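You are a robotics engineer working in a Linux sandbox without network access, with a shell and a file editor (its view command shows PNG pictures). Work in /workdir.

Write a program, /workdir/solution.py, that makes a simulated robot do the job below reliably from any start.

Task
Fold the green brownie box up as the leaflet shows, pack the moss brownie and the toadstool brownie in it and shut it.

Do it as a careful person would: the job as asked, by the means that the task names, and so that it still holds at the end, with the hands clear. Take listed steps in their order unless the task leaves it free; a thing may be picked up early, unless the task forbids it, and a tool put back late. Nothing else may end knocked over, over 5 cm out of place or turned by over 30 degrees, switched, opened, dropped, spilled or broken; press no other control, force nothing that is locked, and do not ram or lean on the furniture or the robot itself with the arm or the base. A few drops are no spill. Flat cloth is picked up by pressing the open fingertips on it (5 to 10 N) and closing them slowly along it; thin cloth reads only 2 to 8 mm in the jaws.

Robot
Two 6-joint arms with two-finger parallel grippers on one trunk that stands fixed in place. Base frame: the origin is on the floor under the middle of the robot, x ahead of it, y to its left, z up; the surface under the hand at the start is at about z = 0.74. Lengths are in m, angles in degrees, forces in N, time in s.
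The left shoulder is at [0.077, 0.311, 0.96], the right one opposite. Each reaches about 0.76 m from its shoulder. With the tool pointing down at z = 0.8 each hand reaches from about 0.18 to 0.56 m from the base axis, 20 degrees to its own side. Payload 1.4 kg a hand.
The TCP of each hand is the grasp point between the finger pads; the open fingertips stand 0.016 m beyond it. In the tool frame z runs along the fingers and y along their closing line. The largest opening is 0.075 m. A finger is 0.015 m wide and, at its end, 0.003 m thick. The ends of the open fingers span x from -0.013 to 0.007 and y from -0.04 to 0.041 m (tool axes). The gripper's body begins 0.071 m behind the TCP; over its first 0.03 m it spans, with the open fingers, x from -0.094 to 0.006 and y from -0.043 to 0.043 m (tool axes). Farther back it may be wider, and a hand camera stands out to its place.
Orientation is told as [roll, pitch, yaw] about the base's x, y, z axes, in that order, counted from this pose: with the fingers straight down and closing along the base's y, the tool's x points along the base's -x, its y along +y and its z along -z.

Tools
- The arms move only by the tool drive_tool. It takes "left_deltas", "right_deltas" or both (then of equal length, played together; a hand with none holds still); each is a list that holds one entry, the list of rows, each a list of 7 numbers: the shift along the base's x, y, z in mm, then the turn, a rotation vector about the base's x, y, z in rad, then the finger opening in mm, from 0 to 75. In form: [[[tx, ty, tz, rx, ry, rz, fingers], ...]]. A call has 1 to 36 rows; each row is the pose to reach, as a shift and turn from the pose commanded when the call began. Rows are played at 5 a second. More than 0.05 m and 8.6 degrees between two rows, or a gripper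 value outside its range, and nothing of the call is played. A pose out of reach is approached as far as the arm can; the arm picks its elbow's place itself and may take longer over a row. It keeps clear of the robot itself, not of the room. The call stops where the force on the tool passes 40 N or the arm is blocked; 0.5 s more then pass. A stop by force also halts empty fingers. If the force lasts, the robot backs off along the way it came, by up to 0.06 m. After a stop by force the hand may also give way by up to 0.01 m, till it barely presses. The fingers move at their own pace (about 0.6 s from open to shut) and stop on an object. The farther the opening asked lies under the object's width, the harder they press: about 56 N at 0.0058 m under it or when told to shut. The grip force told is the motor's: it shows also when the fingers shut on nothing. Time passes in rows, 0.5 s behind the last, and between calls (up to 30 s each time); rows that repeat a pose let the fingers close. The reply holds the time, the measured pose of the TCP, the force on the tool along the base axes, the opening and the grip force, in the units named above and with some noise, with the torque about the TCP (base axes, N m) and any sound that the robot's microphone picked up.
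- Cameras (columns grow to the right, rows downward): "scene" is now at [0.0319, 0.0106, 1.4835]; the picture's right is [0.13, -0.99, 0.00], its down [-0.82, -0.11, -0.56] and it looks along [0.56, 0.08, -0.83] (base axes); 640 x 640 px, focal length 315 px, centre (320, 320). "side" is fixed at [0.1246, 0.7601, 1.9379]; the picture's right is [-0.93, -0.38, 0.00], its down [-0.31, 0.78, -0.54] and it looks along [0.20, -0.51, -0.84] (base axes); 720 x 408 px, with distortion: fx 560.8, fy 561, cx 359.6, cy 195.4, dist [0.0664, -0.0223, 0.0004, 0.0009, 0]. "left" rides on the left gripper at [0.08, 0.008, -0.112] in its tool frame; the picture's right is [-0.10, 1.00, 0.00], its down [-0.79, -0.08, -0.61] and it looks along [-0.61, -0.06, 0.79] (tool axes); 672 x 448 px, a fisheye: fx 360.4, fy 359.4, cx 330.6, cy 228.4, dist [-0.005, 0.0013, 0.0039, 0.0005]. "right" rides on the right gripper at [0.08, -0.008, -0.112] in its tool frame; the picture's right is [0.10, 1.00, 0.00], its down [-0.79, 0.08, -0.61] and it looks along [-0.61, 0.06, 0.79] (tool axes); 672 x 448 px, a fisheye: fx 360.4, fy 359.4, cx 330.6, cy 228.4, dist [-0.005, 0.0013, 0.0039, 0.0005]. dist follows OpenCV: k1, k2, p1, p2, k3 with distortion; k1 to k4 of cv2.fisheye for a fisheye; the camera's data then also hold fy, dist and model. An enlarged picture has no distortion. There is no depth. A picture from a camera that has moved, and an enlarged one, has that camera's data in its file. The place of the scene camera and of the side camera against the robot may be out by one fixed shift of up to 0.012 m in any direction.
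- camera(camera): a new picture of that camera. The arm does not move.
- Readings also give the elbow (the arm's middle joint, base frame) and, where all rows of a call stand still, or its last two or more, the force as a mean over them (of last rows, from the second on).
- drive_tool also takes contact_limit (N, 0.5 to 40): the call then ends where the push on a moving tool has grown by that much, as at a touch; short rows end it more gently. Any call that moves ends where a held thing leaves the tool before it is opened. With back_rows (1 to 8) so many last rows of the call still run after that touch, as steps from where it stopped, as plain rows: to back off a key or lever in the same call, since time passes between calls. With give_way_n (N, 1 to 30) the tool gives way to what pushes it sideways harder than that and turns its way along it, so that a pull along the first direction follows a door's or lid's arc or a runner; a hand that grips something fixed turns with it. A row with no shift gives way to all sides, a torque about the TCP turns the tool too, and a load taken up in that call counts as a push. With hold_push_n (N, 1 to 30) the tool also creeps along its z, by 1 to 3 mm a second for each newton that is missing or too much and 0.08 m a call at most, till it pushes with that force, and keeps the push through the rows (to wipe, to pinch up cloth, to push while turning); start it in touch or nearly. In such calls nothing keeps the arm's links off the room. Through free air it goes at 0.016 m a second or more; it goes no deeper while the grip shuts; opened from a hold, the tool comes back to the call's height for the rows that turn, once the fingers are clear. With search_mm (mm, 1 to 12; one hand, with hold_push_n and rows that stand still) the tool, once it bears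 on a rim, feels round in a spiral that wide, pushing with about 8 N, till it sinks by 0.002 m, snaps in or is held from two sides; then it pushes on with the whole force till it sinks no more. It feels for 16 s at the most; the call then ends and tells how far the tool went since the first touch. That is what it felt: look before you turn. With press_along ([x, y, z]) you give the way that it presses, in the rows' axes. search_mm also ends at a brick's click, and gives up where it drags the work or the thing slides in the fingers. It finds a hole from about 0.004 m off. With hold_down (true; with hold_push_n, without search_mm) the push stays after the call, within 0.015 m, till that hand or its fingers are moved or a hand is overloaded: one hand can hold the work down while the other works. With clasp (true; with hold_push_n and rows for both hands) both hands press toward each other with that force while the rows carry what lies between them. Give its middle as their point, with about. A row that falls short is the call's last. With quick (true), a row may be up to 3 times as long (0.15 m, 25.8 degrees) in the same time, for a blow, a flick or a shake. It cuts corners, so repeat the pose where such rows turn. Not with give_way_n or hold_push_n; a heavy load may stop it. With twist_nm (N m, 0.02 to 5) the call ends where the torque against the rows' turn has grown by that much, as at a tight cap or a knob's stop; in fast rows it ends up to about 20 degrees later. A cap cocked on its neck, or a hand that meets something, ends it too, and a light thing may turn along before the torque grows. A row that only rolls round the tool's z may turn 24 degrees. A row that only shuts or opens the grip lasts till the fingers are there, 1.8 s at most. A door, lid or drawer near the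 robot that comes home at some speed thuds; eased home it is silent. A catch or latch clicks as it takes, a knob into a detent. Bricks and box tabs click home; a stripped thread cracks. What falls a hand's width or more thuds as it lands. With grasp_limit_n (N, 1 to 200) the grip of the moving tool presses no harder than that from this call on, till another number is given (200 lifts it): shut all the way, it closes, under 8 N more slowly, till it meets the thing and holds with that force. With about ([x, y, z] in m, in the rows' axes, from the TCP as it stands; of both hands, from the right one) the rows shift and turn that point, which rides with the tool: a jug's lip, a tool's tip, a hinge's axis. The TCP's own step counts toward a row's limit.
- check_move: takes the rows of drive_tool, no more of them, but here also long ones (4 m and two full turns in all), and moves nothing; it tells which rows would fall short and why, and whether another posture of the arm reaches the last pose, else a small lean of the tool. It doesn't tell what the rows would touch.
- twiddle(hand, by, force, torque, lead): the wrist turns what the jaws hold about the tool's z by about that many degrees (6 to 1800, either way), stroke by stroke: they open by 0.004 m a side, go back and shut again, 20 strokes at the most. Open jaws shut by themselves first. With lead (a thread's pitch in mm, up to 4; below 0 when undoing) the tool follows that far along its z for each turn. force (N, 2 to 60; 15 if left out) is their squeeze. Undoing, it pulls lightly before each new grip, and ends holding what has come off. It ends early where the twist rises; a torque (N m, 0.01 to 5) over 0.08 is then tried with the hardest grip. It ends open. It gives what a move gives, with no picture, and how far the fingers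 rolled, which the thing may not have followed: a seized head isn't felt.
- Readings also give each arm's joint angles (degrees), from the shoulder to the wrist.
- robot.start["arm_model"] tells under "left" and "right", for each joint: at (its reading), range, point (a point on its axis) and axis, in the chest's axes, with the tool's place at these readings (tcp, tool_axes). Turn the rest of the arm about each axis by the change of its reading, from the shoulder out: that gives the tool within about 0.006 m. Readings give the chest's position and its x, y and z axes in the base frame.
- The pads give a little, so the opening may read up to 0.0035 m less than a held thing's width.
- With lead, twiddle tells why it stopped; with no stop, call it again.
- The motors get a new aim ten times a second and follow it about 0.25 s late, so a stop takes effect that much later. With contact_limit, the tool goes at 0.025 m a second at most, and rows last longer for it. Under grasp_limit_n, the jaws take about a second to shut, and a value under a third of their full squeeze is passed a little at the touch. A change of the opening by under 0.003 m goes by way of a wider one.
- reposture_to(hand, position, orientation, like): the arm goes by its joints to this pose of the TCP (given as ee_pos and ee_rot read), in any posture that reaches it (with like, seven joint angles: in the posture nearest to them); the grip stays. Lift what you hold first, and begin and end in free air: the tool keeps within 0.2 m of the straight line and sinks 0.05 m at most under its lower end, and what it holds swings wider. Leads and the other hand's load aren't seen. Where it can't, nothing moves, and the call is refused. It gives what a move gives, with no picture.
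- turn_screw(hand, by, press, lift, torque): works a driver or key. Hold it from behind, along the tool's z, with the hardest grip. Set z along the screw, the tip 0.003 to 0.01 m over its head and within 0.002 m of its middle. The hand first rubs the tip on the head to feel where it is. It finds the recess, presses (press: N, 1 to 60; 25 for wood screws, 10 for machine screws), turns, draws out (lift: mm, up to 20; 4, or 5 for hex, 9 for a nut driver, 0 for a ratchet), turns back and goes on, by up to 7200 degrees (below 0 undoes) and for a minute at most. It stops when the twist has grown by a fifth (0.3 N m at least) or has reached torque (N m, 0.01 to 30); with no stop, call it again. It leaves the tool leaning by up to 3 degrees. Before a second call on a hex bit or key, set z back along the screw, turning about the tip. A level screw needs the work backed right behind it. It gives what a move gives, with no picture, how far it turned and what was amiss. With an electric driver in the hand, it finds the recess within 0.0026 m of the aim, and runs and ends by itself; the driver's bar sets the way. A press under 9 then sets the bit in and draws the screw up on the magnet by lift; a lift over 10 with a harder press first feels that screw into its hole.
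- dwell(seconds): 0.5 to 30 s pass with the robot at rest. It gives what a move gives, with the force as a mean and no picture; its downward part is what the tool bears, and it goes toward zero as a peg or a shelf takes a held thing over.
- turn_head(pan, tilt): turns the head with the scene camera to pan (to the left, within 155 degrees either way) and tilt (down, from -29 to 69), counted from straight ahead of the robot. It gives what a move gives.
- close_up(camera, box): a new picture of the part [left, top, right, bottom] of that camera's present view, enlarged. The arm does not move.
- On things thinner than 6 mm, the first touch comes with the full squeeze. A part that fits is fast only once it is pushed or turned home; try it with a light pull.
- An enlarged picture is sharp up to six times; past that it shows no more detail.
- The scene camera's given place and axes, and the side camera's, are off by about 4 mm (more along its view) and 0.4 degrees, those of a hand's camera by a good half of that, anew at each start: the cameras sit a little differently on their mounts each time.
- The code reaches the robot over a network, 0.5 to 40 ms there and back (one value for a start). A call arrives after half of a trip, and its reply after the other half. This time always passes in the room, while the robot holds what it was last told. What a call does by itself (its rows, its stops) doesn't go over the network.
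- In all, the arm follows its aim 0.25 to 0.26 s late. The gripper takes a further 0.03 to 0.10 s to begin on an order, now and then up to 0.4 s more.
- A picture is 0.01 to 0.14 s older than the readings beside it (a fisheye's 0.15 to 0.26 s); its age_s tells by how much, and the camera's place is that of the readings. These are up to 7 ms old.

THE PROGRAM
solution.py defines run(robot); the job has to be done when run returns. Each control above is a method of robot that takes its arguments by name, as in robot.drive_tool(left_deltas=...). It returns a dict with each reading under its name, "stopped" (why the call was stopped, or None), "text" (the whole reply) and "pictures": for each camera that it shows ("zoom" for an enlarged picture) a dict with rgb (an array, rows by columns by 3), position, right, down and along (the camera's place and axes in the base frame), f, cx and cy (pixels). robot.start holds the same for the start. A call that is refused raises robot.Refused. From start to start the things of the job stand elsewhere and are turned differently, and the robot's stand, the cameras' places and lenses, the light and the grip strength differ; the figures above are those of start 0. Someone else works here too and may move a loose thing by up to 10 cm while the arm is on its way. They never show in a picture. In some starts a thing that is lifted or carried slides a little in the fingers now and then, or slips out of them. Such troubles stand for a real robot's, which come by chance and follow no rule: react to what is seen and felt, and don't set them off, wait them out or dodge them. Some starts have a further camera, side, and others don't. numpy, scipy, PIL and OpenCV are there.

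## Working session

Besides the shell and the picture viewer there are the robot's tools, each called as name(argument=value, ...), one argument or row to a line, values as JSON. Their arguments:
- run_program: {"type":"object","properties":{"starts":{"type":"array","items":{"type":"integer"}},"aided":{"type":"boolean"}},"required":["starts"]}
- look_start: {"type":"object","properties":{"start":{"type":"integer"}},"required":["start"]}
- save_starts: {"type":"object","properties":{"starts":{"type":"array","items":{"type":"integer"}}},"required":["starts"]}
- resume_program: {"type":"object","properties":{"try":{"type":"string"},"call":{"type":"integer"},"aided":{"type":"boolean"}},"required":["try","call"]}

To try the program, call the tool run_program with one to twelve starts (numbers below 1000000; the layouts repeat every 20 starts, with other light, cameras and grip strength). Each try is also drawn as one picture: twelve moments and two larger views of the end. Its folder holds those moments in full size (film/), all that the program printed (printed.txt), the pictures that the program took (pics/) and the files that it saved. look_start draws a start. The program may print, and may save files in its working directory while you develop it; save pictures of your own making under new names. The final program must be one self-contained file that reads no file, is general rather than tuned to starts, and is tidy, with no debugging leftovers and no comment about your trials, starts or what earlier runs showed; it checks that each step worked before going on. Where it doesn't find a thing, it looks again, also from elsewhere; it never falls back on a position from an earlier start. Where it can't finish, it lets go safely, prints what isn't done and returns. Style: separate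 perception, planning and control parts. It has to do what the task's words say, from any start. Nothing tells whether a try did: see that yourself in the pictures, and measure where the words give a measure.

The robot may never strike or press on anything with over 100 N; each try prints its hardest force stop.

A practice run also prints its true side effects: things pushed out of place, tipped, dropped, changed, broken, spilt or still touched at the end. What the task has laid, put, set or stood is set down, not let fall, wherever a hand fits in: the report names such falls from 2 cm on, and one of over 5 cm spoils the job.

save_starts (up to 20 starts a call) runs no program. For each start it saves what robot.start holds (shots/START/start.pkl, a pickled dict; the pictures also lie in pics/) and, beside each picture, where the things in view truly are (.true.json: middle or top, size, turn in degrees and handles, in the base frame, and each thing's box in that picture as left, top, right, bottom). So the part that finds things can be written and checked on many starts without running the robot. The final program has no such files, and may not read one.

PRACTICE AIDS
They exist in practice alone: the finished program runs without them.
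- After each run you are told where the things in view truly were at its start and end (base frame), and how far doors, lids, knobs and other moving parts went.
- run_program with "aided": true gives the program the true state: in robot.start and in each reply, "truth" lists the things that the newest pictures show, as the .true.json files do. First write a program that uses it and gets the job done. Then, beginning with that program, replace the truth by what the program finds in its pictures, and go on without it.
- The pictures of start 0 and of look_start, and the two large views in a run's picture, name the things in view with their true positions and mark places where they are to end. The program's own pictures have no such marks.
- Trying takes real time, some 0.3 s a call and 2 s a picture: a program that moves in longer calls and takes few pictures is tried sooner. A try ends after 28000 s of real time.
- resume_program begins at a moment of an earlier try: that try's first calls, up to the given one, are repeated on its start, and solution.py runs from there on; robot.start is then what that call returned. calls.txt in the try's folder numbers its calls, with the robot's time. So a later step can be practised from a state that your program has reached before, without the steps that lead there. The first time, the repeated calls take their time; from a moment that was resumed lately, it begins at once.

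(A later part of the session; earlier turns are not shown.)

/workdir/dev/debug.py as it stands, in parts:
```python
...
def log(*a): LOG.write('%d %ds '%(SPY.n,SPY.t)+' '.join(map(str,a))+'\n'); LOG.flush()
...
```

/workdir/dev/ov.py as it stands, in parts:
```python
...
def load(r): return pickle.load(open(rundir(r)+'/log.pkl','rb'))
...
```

run_program(
  starts=[11217,4504,2301],
  aided=true,
)

```text
start 11217: the program ran to its end; ended at 332 s after 270 calls; force stops 0; side effects: bake toadstool was dropped, not set down; toadstool brownie was let fall 7 cm into its place; picture: runs/069_start11217/film.png
truly, at the start (base frame, m): green brownie box middle [0.352, -0.173, 0.741], turned -165.0 degrees; moss brownie middle [0.553, 0.045, 0.758], turned -7.0 degrees; green brownie box inside top [0.352, -0.175, 0.743], turned -165.0 degrees; toadstool brownie middle [0.568, 0.164, 0.758], turned -7.0 degrees; cottage door middle [0.408, 0.422, 0.775], turned -90.0 degrees; forked fir half middle [0.458, 0.412, 0.788], turned -90.0 degrees; wafer ridge roll middle [0.298, 0.37, 0.76], turned 0.0 degrees; pointed fir half middle [0.508, 0.412, 0.792], turned -90.0 degrees; marble wafer board middle [0.298, 0.37, 0.748], turned -90.0 degrees; cottage fence middle [0.408, 0.325, 0.771], turned -90.0 degrees; fir drying rack middle [0.458, 0.36, 0.749], turned -90.0 degrees; forked fir half middle [0.458, 0.308, 0.788], turned -90.0 degrees; pointed fir half middle [0.508, 0.308, 0.792], turned -90.0 degrees; green brownie box right back ear middle [0.278, -0.294, 0.741], turned to 0.0 degrees (shut 90.0, open 0.0); green brownie box back wall middle [0.378, -0.273, 0.741], turned to -0.0 degrees (shut 90.0, open 0.0); green brownie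 box right side middle [0.252, -0.2, 0.741], turned to -0.0 degrees (shut 90.0, open 0.0)
truly, at the end (base frame, m): green brownie box middle [0.352, -0.173, 0.741], turned -165.0 degrees; moss brownie middle [0.566, 0.047, 0.757], turned -12.0 degrees; green brownie box inside top [0.352, -0.175, 0.743], turned -165.0 degrees; toadstool brownie middle [0.519, 0.107, 0.758], turned -8.0 degrees; marble brownie board middle [0.561, 0.104, 0.744], turned -7.0 degrees; pointed fir half middle [0.508, 0.308, 0.792], turned -90.0 degrees; green brownie box left front ear middle [0.426, -0.052, 0.741], turned to -0.0 degrees (shut 90.0, open 0.0); green brownie box right lid wing middle [0.317, -0.394, 0.741], turned to 0.0 degrees (shut 90.0, open 0.0); forked fir half middle [0.458, 0.308, 0.788], turned -90.0 degrees; green brownie box right back ear middle [0.278, -0.294, 0.741], turned to 0.0 degrees (shut 90.0, open 0.0); green brownie box lid middle [0.404, -0.368, 0.741], turned to -0.0 degrees (shut 90.0, open 0.0); cottage fence middle [0.408, 0.325, 0.771], turned -90.0 degrees; green brownie box lid flap middle [0.428, -0.458, 0.741], turned to -0.0 degrees (shut 90.0, open 0.0); green brownie box inner wall middle [0.307, -0.007, 0.741], turned to -0.0 degrees (shut 90.0, open 0.0); fir drying rack middle [0.458, 0.36, 0.749], turned -90.0 degrees; green brownie box wall top middle [0.316, -0.04, 0.741], turned to -0.0 degrees (shut 90.0, open 0.0)
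truly, parts that move: green brownie box right back ear turns from 90 (shut) to 0 (open) degrees: 0 at the start, 0 to 0 on the way, 0 at the end; green brownie box back wall turns from 90 (shut) to 0 (open) degrees: -0 at the start, -0 to -0 on the way, -0 at the end; green brownie box right side turns from 90 (shut) to 0 (open) degrees: -0 at the start, -0 to -0 on the way, -0 at the end; green brownie box right lid wing turns from 90 (shut) to 0 (open) degrees: 0 at the start, 0 to 0 on the way, 0 at the end; green brownie box lid turns from 90 (shut) to 0 (open) degrees: -0 at the start, -0 to -0 on the way, -0 at the end; green brownie box lid flap turns from 90 (shut) to 0 (open) degrees: -0 at the start, -0 to -0 on the way, -0 at the end; green brownie box left front ear turns from 90 (shut) to 0 (open) degrees: -0 at the start, -0 to -0 on the way, -0 at the end; green brownie box left side turns from 90 (shut) to 0 (open) degrees: -0 at the start, -0 to -0 on the way, -0 at the end

start 4504: the program ran to its end; ended at 313 s after 273 calls; force stops 0; side effects: bake toadstool broken; toadstool brownie was let fall 5 cm into its place; picture: runs/069_start4504/film.png
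truly, at the start (base frame, m): green brownie box middle [0.365, -0.176, 0.741], turned 171.0 degrees; moss brownie middle [0.345, 0.155, 0.758], turned -109.0 degrees; green brownie box inside top [0.364, -0.178, 0.743], turned 171.0 degrees; toadstool brownie middle [0.459, 0.117, 0.758], turned -109.0 degrees; green brownie box back wall middle [0.348, -0.278, 0.741], turned to -0.0 degrees (shut 90.0, open 0.0); green brownie box right side middle [0.263, -0.16, 0.741], turned to -0.0 degrees (shut 90.0, open 0.0); wafer ridge roll middle [0.248, 0.42, 0.76], turned 0.0 degrees; cottage door middle [0.358, 0.472, 0.775], turned -90.0 degrees; cottage fence middle [0.358, 0.375, 0.771], turned -90.0 degrees; green brownie box left side middle [0.467, -0.193, 0.741], turned to -0.0 degrees (shut 90.0, open 0.0); green brownie box right back ear middle [0.247, -0.256, 0.741], turned to 0.0 degrees (shut 90.0, open 0.0); green brownie box front wall middle [0.381, -0.074, 0.741], turned to -0.0 degrees (shut 90.0, open 0.0); forked fir half middle [0.408, 0.462, 0.788], turned -90.0 degrees; marble wafer board middle [0.248, 0.42, 0.748], turned -90.0 degrees; green brownie box right front ear middle [0.279, -0.063, 0.741], turned to -0.0 degrees (shut 90.0, open 0.0); green brownie box left back ear middle [0.451, -0.289, 0.741], turned to 0.0 degrees (shut 90.0, open 0.0)
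truly, at the end (base frame, m): green brownie box middle [0.365, -0.176, 0.741], turned 171.0 degrees; moss brownie middle [0.342, 0.17, 0.758], turned -108.0 degrees; green brownie box inside top [0.364, -0.178, 0.743], turned 171.0 degrees; toadstool brownie middle [0.484, 0.128, 0.758], turned -112.0 degrees; marble brownie board middle [0.402, 0.136, 0.744], turned -109.0 degrees; green brownie box inner wall middle [0.392, -0.006, 0.741], turned to -0.0 degrees (shut 90.0, open 0.0); green brownie box lid flap middle [0.318, -0.467, 0.741], turned to -0.0 degrees (shut 90.0, open 0.0); green brownie box wall top middle [0.387, -0.04, 0.741], turned to -0.0 degrees (shut 90.0, open 0.0); green brownie box right lid wing middle [0.243, -0.364, 0.741], turned to 0.0 degrees (shut 90.0, open 0.0); green brownie box lid middle [0.333, -0.375, 0.741], turned to -0.0 degrees (shut 90.0, open 0.0); green brownie box left front ear middle [0.482, -0.096, 0.741], turned to -0.0 degrees (shut 90.0, open 0.0); pointed fir half middle [0.458, 0.358, 0.792], turned -90.0 degrees; green brownie box front wall middle [0.381, -0.074, 0.741], turned to -0.0 degrees (shut 90.0, open 0.0); forked fir half middle [0.408, 0.358, 0.788], turned -90.0 degrees; green brownie box left lid wing middle [0.421, -0.393, 0.741], turned to 0.0 degrees (shut 90.0, open 0.0); green brownie box back wall middle [0.348, -0.278, 0.741], turned to -0.0 degrees (shut 90.0, open 0.0)
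truly, parts that move: green brownie box back wall turns from 90 (shut) to 0 (open) degrees: -0 at the start, -0 to -0 on the way, -0 at the end; green brownie box right side turns from 90 (shut) to 0 (open) degrees: -0 at the start, -0 to -0 on the way, -0 at the end; green brownie box left side turns from 90 (shut) to 0 (open) degrees: -0 at the start, -0 to -0 on the way, -0 at the end; green brownie box right back ear turns from 90 (shut) to 0 (open) degrees: 0 at the start, 0 to 0 on the way, 0 at the end; green brownie box front wall turns from 90 (shut) to 0 (open) degrees: -0 at the start, -0 to -0 on the way, -0 at the end; green brownie box right front ear turns from 90 (shut) to 0 (open) degrees: -0 at the start, -0 to -0 on the way, -0 at the end; green brownie box left back ear turns from 90 (shut) to 0 (open) degrees: 0 at the start, 0 to 0 on the way, 0 at the end; green brownie box lid flap turns from 90 (shut) to 0 (open) degrees: -0 at the start, -0 to -0 on the way, -0 at the end

start 2301: the program ran to its end; ended at 283 s after 245 calls; force stops 0; side effects: none; picture: runs/069_start2301/film.png
truly, at the start (base frame, m): green brownie box middle [0.27, -0.127, 0.741], turned -177.0 degrees; moss brownie middle [0.402, 0.192, 0.758], turned -113.0 degrees; green brownie box inside top [0.27, -0.129, 0.743], turned -177.0 degrees; toadstool brownie middle [0.513, 0.146, 0.758], turned -113.0 degrees; cottage door middle [0.358, 0.472, 0.775], turned -90.0 degrees; forked fir half middle [0.408, 0.462, 0.788], turned -90.0 degrees; pointed fir half middle [0.458, 0.462, 0.792], turned -90.0 degrees; green brownie box left side middle [0.373, -0.122, 0.741], turned to -0.0 degrees (shut 90.0, open 0.0); wafer ridge roll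 middle [0.248, 0.42, 0.76], turned 0.0 degrees; cottage fence middle [0.358, 0.375, 0.771], turned -90.0 degrees; green brownie box back wall middle [0.276, -0.23, 0.741], turned to -0.0 degrees (shut 90.0, open 0.0); green brownie box left back ear middle [0.378, -0.219, 0.741], turned to 0.0 degrees (shut 90.0, open 0.0); fir drying rack middle [0.408, 0.41, 0.749], turned -90.0 degrees; green brownie box front wall middle [0.265, -0.024, 0.741], turned to -0.0 degrees (shut 90.0, open 0.0); green brownie box left front ear middle [0.368, -0.024, 0.741], turned to -0.0 degrees (shut 90.0, open 0.0); forked fir half middle [0.408, 0.358, 0.788], turned -90.0 degrees
truly, at the end (base frame, m): green brownie box middle [0.27, -0.127, 0.741], turned -177.0 degrees; moss brownie middle [0.393, 0.187, 0.758], turned -114.0 degrees; green brownie box inside top [0.27, -0.129, 0.743], turned -177.0 degrees; toadstool brownie middle [0.5, 0.144, 0.758], turned -114.0 degrees; marble brownie board middle [0.458, 0.169, 0.744], turned -113.0 degrees; green brownie box lid flap middle [0.286, -0.421, 0.741], turned to -0.0 degrees (shut 90.0, open 0.0); pointed fir half middle [0.458, 0.358, 0.792], turned -90.0 degrees; green brownie box left front ear middle [0.368, -0.024, 0.741], turned to -0.0 degrees (shut 90.0, open 0.0); green brownie box lid middle [0.281, -0.328, 0.741], turned to -0.0 degrees (shut 90.0, open 0.0); green brownie box right lid wing middle [0.191, -0.336, 0.741], turned to 0.0 degrees (shut 90.0, open 0.0); forked fir half middle [0.408, 0.358, 0.788], turned -90.0 degrees; green brownie box left lid wing middle [0.371, -0.327, 0.741], turned to 0.0 degrees (shut 90.0, open 0.0); green brownie box inner wall middle [0.261, 0.045, 0.741], turned to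 -0.0 degrees (shut 90.0, open 0.0); cottage fence middle [0.358, 0.375, 0.771], turned -90.0 degrees; green brownie box wall top middle [0.263, 0.011, 0.741], turned to -0.0 degrees (shut 90.0, open 0.0); fir drying rack middle [0.408, 0.41, 0.749], turned -90.0 degrees
truly, parts that move: green brownie box left side turns from 90 (shut) to 0 (open) degrees: -0 at the start, -0 to -0 on the way, -0 at the end; green brownie box back wall turns from 90 (shut) to 0 (open) degrees: -0 at the start, -0 to -0 on the way, -0 at the end; green brownie box left back ear turns from 90 (shut) to 0 (open) degrees: 0 at the start, 0 to 0 on the way, 0 at the end; green brownie box front wall turns from 90 (shut) to 0 (open) degrees: -0 at the start, -0 to -0 on the way, -0 at the end; green brownie box left front ear turns from 90 (shut) to 0 (open) degrees: -0 at the start, -0 to -0 on the way, -0 at the end; green brownie box lid flap turns from 90 (shut) to 0 (open) degrees: -0 at the start, -0 to -0 on the way, -0 at the end; green brownie box lid turns from 90 (shut) to 0 (open) degrees: -0 at the start, -0 to -0 on the way, -0 at the end; green brownie box right lid wing turns from 90 (shut) to 0 (open) degrees: 0 at the start, 0 to 0 on the way, 0 at the end
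```

```bash
cd /workdir; for r in runs/069*; do echo $r; grep " G " $r/log.txt | cut -d' ' -f4,7-; done
```

```text
runs/069_start11217
moss 43.7/3.6 #22c(-2,1,11)t0 43.7/2.6 c(-1,2,12)t1 43.7/3.0
moss 43.7/3.0* #41c(1,1,11)t0 43.7/2.9 c(2,2,10)t2 43.7/2.5
moss 43.7/3.4 #58c(-1,1,12)t0 43.4/2.7 c(1,2,12)t2 43.7/3.2
moss 44.3/3.5 #75c(-0,1,12)t0 44.3/2.6 c(3,2,11)t1 44.0/2.5
moss 44.6/2.1** #94c(1,1,12)t0 44.6/2.5 c(2,2,12)t1 44.6/2.3
moss 44.3/2.5 #111c(0,2,11)t0 44.3/2.8 c(1,2,12)t1 44.3/2.3
moss 45.0/2.6 #127c(2,1,10)t0 41.5/5.0 c(8,2,18)t3 41.5/5.5
toad 44.3/2.7 #149c(-2,2,10)t0 S9:29.5/0.1
toad 45.0/2.0* #169c(-4,0,11)t0 45.0/2.4 c(-1,1,12)t1 45.0/2.4
toad 44.3/2.8 #185c(-1,1,15)t0 44.3/2.5 c(2,1,15)t1 44.3/2.3
toad 45.0/2.8 #202c(3,1,11)t0 S10:32.5/0.0
toad 44.6/4.7** #228c(21,2,-2)t36 S5:33.8/0.1
toad 43.7/2.7 #247c(-1,2,10)t1 43.7/3.3 c(-1,1,10)t0 43.7/2.8
toad 43.7/3.2 #263c(-0,2,8)t0 43.7/2.7 c(-1,1,9)t1 43.7/2.9
runs/069_start2301
moss 45.4/2.1 #21c(1,4,10)t0 44.9/1.8 c(2,8,12)t2 44.9/2.0
moss 44.5/2.5 #36c(5,4,10)t0 44.5/2.1 c(6,9,14)t2 44.5/2.5
moss 44.2/2.7 #51c(4,3,11)t0 44.2/2.7 c(5,8,13)t2 44.2/2.2
moss 44.9/2.4 #68c(6,5,11)t0 44.7/2.7 c(6,9,13)t2 44.9/2.4
moss 43.7/2.8* #85c(3,5,11)t0 43.7/3.2 c(4,7,13)t2 43.7/2.7
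moss 43.3/3.4 #100c(5,5,9)t0 43.3/3.3 c(6,9,11)t1 43.3/3.0
moss 45.0/2.1 #117c(8,3,9)t0 44.9/2.2 c(9,8,12)t2 44.9/2.0
toad 44.5/2.5 #137c(4,3,10)t0 44.5/2.5 c(4,8,12)t3 44.5/2.8
toad 43.8/3.1** #157c(4,6,10)t0 43.8/2.9 c(5,7,12)t2 43.8/2.7
toad 44.4/2.8 #172c(5,5,12)t0 44.4/2.0 c(6,8,16)t3 44.4/2.4
toad 43.5/3.1 #189c(6,5,12)t0 43.5/3.3 c(8,8,15)t2 43.5/2.9
toad 45.1/2.8 #206c(6,4,9)t0 45.0/2.4 c(7,8,10)t2 45.0/2.0
toad 41.7/5.7 #221c(4,5,10)t0 41.5/4.9 c(6,8,13)t2 41.7/4.9
toad 44.4/2.9 #238c(6,6,14)t0 44.2/2.1 c(7,8,16)t2 44.2/2.9
runs/069_start4504
moss 45.4/2.3 #26c(5,3,10)t0 45.2/1.6 c(8,6,13)t3 45.4/2.5
moss 44.9/2.9* #43c(9,1,8)t0 44.7/2.1 c(10,6,13)t3 44.9/2.4
moss 45.2/2.0 #59c(7,3,9)t0 45.2/2.3 c(9,6,14)t3 45.2/2.0
moss 42.6/4.4 #76c(8,2,9)t0 42.6/3.4 c(9,6,12)t3 42.6/4.3
moss 44.5/3.0 #92c(9,2,9)t0 44.3/2.7 c(10,6,12)t3 44.3/2.8
moss 42.6/4.9 #107c(10,1,9)t0 42.5/4.1 c(15,5,20)t3 42.6/3.5
moss 44.5/3.5 #122c(9,1,10)t0 43.8/3.3 c(13,5,18)t4 43.9/3.8
toad 44.3/3.0 #147c(7,6,10)t0 44.2/2.5 c(8,6,12)t3 44.2/2.5
toad 43.6/3.6* #164c(8,2,9)t0 43.4/2.8 c(9,6,11)t3 43.6/3.4
toad 45.2/2.8 #180c(8,3,9)t0 S6:34.2/0.0
toad 43.9/3.1** #206c(6,6,10)t0 43.9/2.3 c(11,5,23)t3 43.9/2.1
toad 45.5/2.2 #222c(9,3,9)t0 S6:36.8/0.1
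toad 40.0/15.9*** #250c(7,5,10)t1 35.2/5.5 c(11,5,16)t3 35.7/5.6
toad 39.3/2.5 #266c(8,2,9)t0 32.4/10.2 c(12,4,19)t3 33.8/5.9
```

```bash
cd /workdir
python3 - <<'E'
import pickle,glob,numpy as np
allf=[]
for r in sorted(glob.glob('runs/06[89]*')):
  d=pickle.load(open(r+'/log.pkl','rb')); C=[c for c in d['calls'] if c[1]=='drive_tool' and c[2].get('grasp_limit_n')]; out=[]; cur=[]
  for n,name,k,rep,wh in C:
    g=k['left_deltas'][0][-1][6]
    if g==52 and not (cur and cur[-1][0]=='p' and cur[-1][1]==52):
        if len(cur)>2: out.append(cur)
        cur=[]
    cur.append(('p' if g else 'c',g,rep['left_finger_gap']*1000,rep['left_grip_force'],bool(rep['stopped'])))
    if g==0 and sum(c[0]=='c' for c in cur)==1: allf.append(rep['left_finger_gap']*1000)
  if len(cur)>2: out.append(cur)
  print(r[5:],' | '.join(' '.join(('[%.1f%s]'%(c[2],'S'*c[4]) if c[0]=='p' else '%.1f/%.1f%s'%(c[2],c[3],'S'*c[4])) for c in cur) for cur in out))
print(np.histogram(allf,np.arange(39,51,1.0))[0],len(allf))
E
```

```text
068_start11217 [52.1] 47.4/1.1 [51.2] 44.6/2.0 | [51.8] 48.0/1.5 [50.8] 45.3/2.4 | [52.4] 48.4/0.9 [51.2] 47.4/1.9 [50.2] 47.7/2.1 [49.0] 43.7/3.0 | [51.5] 47.1/1.5 [51.2] 43.7/4.1 | [52.1] 48.4/1.2 [51.2] 47.4/1.6 [50.5] 46.8/2.1 [49.0] 45.0/2.9
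068_start1200 
068_start2301 
068_start3402 [51.5] 46.2/1.5 [51.3] 41.9/5.5 | [51.7] 46.9/1.8 [50.8] 47.1/1.7 [50.1] 46.5/1.7 [46.7] 46.0/1.5 | [52.2] 45.8/1.8 [50.8] 43.5/3.2 | [52.0] 46.0/1.8 [51.1] 45.3/2.2
068_start4504 [52.4] 46.0/1.4 [51.0] 45.0/2.3 | [52.1] 45.8/2.0 [50.6] 44.5/2.8 | [52.3] 45.8/2.0 [50.7] 44.5/2.8 | [51.6] 46.1/1.8 [51.0] 44.6/2.2 | [51.5] 46.4/1.4 [51.2] 45.0/2.9 | [52.3] 45.8/1.9 [50.8] 48.0/1.6 [49.9] 44.7/3.4 | [52.3] 45.8/2.1 [50.7] 47.2/1.7 [50.2] 47.5/1.3 [51.6] 43.9/4.5
068_start6707 [51.5] 46.7/1.8 [50.6] 43.5/2.7 | [51.5] 46.7/1.7 [50.6] 43.5/3.9
069_start11217 [51.8] 46.2/1.6 [51.2] 43.7/3.0 | [52.1] 46.5/1.4 [50.5] 45.9/2.0 [49.9] 44.6/2.1 | [51.8] 48.0/11.0S 46.2/2.7 [51.2] 45.0/2.0 | [51.8] 46.8/2.0 [50.8] 47.1/2.1 [50.2] 44.6/4.7
069_start2301 [51.7] 46.9/1.2 [51.0] 43.7/2.8 | [51.7] 46.0/1.7 [51.0] 45.9/2.0 [49.9] 43.8/3.1
069_start4504 [52.3] 45.8/2.5 [50.7] 44.9/2.9 | [52.3] 47.2/1.5 [51.2] 43.6/3.6 | [52.0] 47.6/1.0 [50.6] 46.8/1.6 [49.9] 43.9/3.1 | [51.9] 47.6/1.2 [50.6] 46.9/1.5 [50.1] 46.3/1.7 [49.4] 40.0/15.9
[ 1  1  7 10 19 59 29 13  5  4  0] 149
```

```bash
cd /workdir && grep -n "def " dev/src/e_job.py && sed -n '/def grasp_gently/,/def /p' dev/src/e_job.py
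```

```text
12:    def __init__(self, robot):
23:    def stages(self):
25:        def folded(name, least, *later):  # once a later crease is folded there is no going back
48:    def run(self, tries=8):
60:    def attempt(self, name, step, goal):
72:    def angle(self, *names):
75:    def move(self, pace=30.0, spin=6.0, free=True, **paths):
80:    def approach(self, hand, T, gap, height=110):
88:    def lies_at(self, spot, distance=28, angle=8):
91:    def off(self, hand, step):
95:    def rise(self, hand, height, gap=None):
101:    def pin(self, hand, T, gap=0, force=18):
110:    def grasp(self, hand, limit, widths=(0.8, 6)):
114:    def park(self, *hands):
117:    def clear_off(self):
119:        def let_go(hand):
125:        def put_back():
140:    def recover(self, before, goal):
154:    def survey(self):
164:    def drag_blank(self, spot, *tolerances):
181:    def loosen_side(self, name):
205:    def fold_side(self, name):
241:    def fold_ear(self, name, bend=152):
249:        def facing():  # the wrist may not turn as far back as the ear lies
254:        def grip(depth):
273:    def roll_wall(self):
295:    def raise_wall(self):
329:    def clicked(self):
332:    def click_wall(self):
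360:    def seat_wall(self):
376:    def take_tray(self, grip=wall_grip(22)):
384:    def release_tray(self):
392:    def restore_tray(self):
402:    def hold_tray(self):
407:    def tray_step(self, yaw, tilt):
410:    def move_tray(self, *places):
415:    def note_tray(self, tilt):
422:    def take_lid_part(self, grip, gap):
431:    def leave_lid_part(self):
437:    def wing_is_up(self, name):
440:    def fold_wing(self, name, bend=159):
442:        def lead(*states):  # each is the tray's tilt and the angles of back wall, lid and wing
480:    def fold_flap(self, bend=100):
482:        def lead(*states):
500:    def pack(self, name):
515:    def lies_well(self, brownie):
520:    def carry(self, name, brownie):
553:    def grasp_gently(self, name):
562:    def lid_angle(self):
565:    def tuck_lid(self):
594:    def lower_lid(self, step, lead):
603:    def poise_flap(self):
623:    def press_lid(self):
641:def run(robot):
    def grasp_gently(self, name):
        """The jaws shut by steps and may overrun, and a brownie crumbles; so they use the least force that bears it."""
        for clearance in (2, 1, 0, -1):
            self.arms.jaws("left", BROWNIE[0] + clearance, 200, rows=2)
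            if self.arms.jaws("left", 0, 2, rows=5) < BROWNIE[0] - 4.3:  # it reads this much narrower once it is held
                break
        if not self.arms.holds_brownie("left"):
            raise Stumble(f"the jaws missed the {name}")

    def lid_angle(self):
```

```bash
cd /workdir && cat dev/mk.py && wc -l dev/src/*.py
```

```text
# mk.py [final] [until=a,b] [maxt=N] [from=RUN:CALL]
import sys,glob,os,pickle,base64
D=os.path.dirname(os.path.abspath(__file__)); o=dict((a.split('=')+[''])[:2] for a in sys.argv[1:])
s=''.join(open(f).read() for f in sorted(glob.glob(D+'/src/*.py')))
if 'final' not in o:
    st=b''
    if 'from' in o:
        r,c=o['from'].split(':'); S=pickle.load(open(sorted(glob.glob(f'{D}/../runs/{r}*'))[0]+'/log.pkl','rb'))['states'][int(c)]; print(S['name']); st=base64.b64encode(pickle.dumps(S))
    s+=open(D+'/debug.py').read()+'UNTIL=%r; MAXT=%s; CAP=%s; STATE=%r\n'%([u for u in o.get('until','').split(',') if u],o.get('maxt',3),o.get('cap',1000),st)
    if 'extra' in o: s+=open(D+'/'+o['extra']).read()
compile(s,'s','exec'); open(D+'/../solution.py','w').write(s)
  248 dev/src/a_geometry.py
  483 dev/src/b_perception.py
  273 dev/src/c_planning.py
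  206 dev/src/d_control.py
  642 dev/src/e_job.py
 1852 total
```

```bash
cd /workdir && sed -n 1,160p dev/src/e_job.py
```

```text
# ====================================================== the job =======================================================

class Job:
    EARS = ("near front ear", "far front ear", "far back ear", "near back ear")
    FRONT = ("front wall", "wall top", "inner wall")
    LID = ("back wall", "lid", "flap", "near wing", "far wing")
    TUCKED, SHUT = {"back wall": 88, "lid": 78, "flap": 95}, {"back wall": 89, "lid": 88, "flap": 91}
    CARRY = 115  # height at which a brownie clears the walls even if it hangs askew

    def __init__(self, robot):
        self.belief = Belief()
        self.arms = Arms(robot, self.belief)
        self.eyes = Eyes(self.arms, self.belief)
        self.pinning = set()    # hands that press the card onto the table
        self.tray_grip = None   # the left hand's pose in the card's frame while it holds the tray
        self.picked_at = None   # its pose where it took the brownie that it holds
        self.creased = set()    # wings that have stayed in the jaws till they were bent all the way
        self.packed = set()
        self.lost, self.seated, self.shut = True, False, False

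    def stages(self):
        """What is to be done, in order: its name, its test, the step that does it, and the angles that it leaves."""
        def folded(name, least, *later):  # once a later crease is folded there is no going back
            return lambda: self.angle(name) >= least or any(self.angle(crease) > 45 for crease in later)

        sides, ajar = ("near side", "far side"), {"back wall": 42, "lid": 2}
        return [
            ("find the card", lambda: not self.lost, self.survey, {}),
            *[(f"loosen the {n}", folded(n, 6.5), partial(self.loosen_side, n), {n: 8}) for n in sides],
            *[(f"fold the {n} up", folded(n, 88, *later), partial(self.fold_side, n),
               {n: 93, **dict.fromkeys(ears_of(n), -42)})
              for n, later in (("far side", ["near side"]), ("near side", self.EARS))],
            *[(f"fold the {n} in", folded(n, 80, "front wall"), partial(self.fold_ear, n), {n: 88, PANELS[n][0]: 90})
              for n in self.EARS],
            ("roll the front wall over", lambda: self.angle(*self.FRONT) > 225, self.roll_wall,
             dict(zip(self.FRONT, (88, 80, 60)))),
            ("click its tabs home", self.clicked, self.click_wall, dict(zip(self.FRONT, (90, 80, 98)))),
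            ("press its top flat", lambda: self.seated, self.seat_wall, {}),
            *[(f"fold the {n} up", partial(self.wing_is_up, n), partial(self.fold_wing, n), {**ajar, n: 93})
              for n in ("far wing", "near wing")],
            ("fold the flap up", folded("flap", 45), self.fold_flap, {**ajar, "flap": 56}),
            *[(f"pack the {n}", partial(self.packed.__contains__, n), partial(self.pack, n), {}) for n in BERTHS],
            ("tuck the lid in", lambda: flap_inside(self.belief.angles), self.tuck_lid, self.TUCKED),
            ("press the lid shut", lambda: self.shut, self.press_lid, self.SHUT)]

    def run(self, tries=8):
        stages, tried = self.stages(), Counter()
        while undone := [stage for stage in stages if not stage[1]()]:
            name, _, step, goal = undone[0]
            tried[name] += 1
            if tried[name] > tries:
                self.clear_off()
                print("Not done: " + "; ".join(stage[0] for stage in undone) + ".")
                return
            self.attempt(name, step, goal)
        print("The box is folded, packed and shut.")

    def attempt(self, name, step, goal):
        before = {crease: self.angle(crease) for crease in goal}
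        if not self.lost:
            self.eyes.doubts = [before]
        try:
            step()
        except Exception as trouble:  # whatever it is, let go and look afresh
            print(f"Trying to {name}: {trouble}")
            self.recover(before, goal)

    # ------------------------------------------------- common moves -------------------------------------------------

    def angle(self, *names):
        return sum(self.belief.angles[name] for name in names)

    def move(self, pace=30.0, spin=6.0, free=True, **paths):
        """As Arms.move, with the steps in the card's frame."""
        self.arms.move(pace, spin, free, **{h: [step.placed(self.belief.base) for step in path]
                                            for h, path in paths.items()})

    def approach(self, hand, T, gap, height=110):
        """Goes to a pose by the card and looks whether the card is still there."""
        goal = self.belief.base @ T
        self.arms.travel(height, **{hand: (goal, gap)})
        self.eyes.look(hand)
        if apart(goal, self.belief.base @ T)[0] > 22:
            raise Stumble("the card has been moved")

    def lies_at(self, spot, distance=28, angle=8):
        return np.all(np.less(apart(self.belief.base, spot), (distance, angle)))

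    def off(self, hand, step):
        """How far the hand has stayed from this step, along the card's axes."""
        return (inv(self.belief.base) @ self.arms.pose(hand) - step.T)[:3, 3]

    def rise(self, hand, height, gap=None):
        T = self.arms.pose(hand)
        self.arms.move(free=False, **{hand: [Step(T, rows=4 if self.arms.loaded(hand) else 1),
                                             Step(leaned_within_reach(hand, lifted(T, height)), gap)]})
        self.pinning.discard(hand)

    def pin(self, hand, T, gap=0, force=18):
        """Presses the card onto the table with the fingertips."""
        self.approach(hand, lifted(T, 25), gap, 130)
        self.arms.reach(hand, self.belief.base @ lifted(T, 8), tolerance=3)
        self.move(free=False, **{hand: [Step(lifted(T, -4), rows=3)]})
        self.arms.press(hand, force, 8)
        self.pinning.add(hand)
        self.belief.stir(3, 1)

    def grasp(self, hand, limit, widths=(0.8, 6)):
        if not widths[0] < self.arms.jaws(hand, 0, limit) < widths[1]:
            raise Stumble(f"the {hand} jaws closed to {self.arms.gap(hand):.1f} mm")

    def park(self, *hands):
        self.arms.travel(170, **{h: (parked(h), 75) for h in hands})

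    def clear_off(self):
        """Sets down and lets go of whatever is held and takes both hands away."""
        def let_go(hand):
            self.arms.anchor(hand)
            self.arms.press(hand, 0)
            self.arms.jaws(hand, max(self.arms.gap(hand) + 15, 25))
            self.arms.move(free=False, **{hand: [Step(leaned_within_reach(hand, backed(self.arms.pose(hand), 55)))]})

        def put_back():
            self.arms.travel(self.CARRY, left=(lifted(self.picked_at, 20), None))
            self.arms.move(free=False, left=[Step(self.picked_at, rows=4)])

        moves = [partial(let_go, "right"), partial(let_go, "left"), partial(self.park, "right"),
                 partial(self.park, "left")]
        if self.picked_at is not None and self.arms.holds_brownie("left"):
            moves.insert(1, put_back)
        if self.tray_grip is not None:
            moves.insert(1, partial(self.move_tray, (bearing(self.belief.base[:3, 0]), 0)))
        for move in moves:
            with suppress(Stumble):
                move()
        self.tray_grip, self.picked_at, self.arms.carrying, self.pinning = None, None, False, set()

    def recover(self, before, goal):
        """Lets go and finds out afresh how the card lies, given the angles before a step and those it was to leave."""
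        self.clear_off()
        if self.lost:
            return
        sprung = {name: lasting_fold(self.angle(name)) for name in before}
        self.eyes.doubts = [before, goal, sprung, {name: (before[name] + goal[name]) / 2 for name in before}]
        self.belief.stir(15, 6)
        self.belief.loosen(before, 10)
        for cameras in (("scene", *HANDS), ("scene",)):
            with suppress(Stumble):
                return self.eyes.look(*cameras)
        self.lost = True

    def survey(self):
        self.park(*HANDS)
        self.arms.wait(0.5)
        for hand in HANDS:
            self.eyes.view(hand)
        self.eyes.find_card()
        self.lost = False
```

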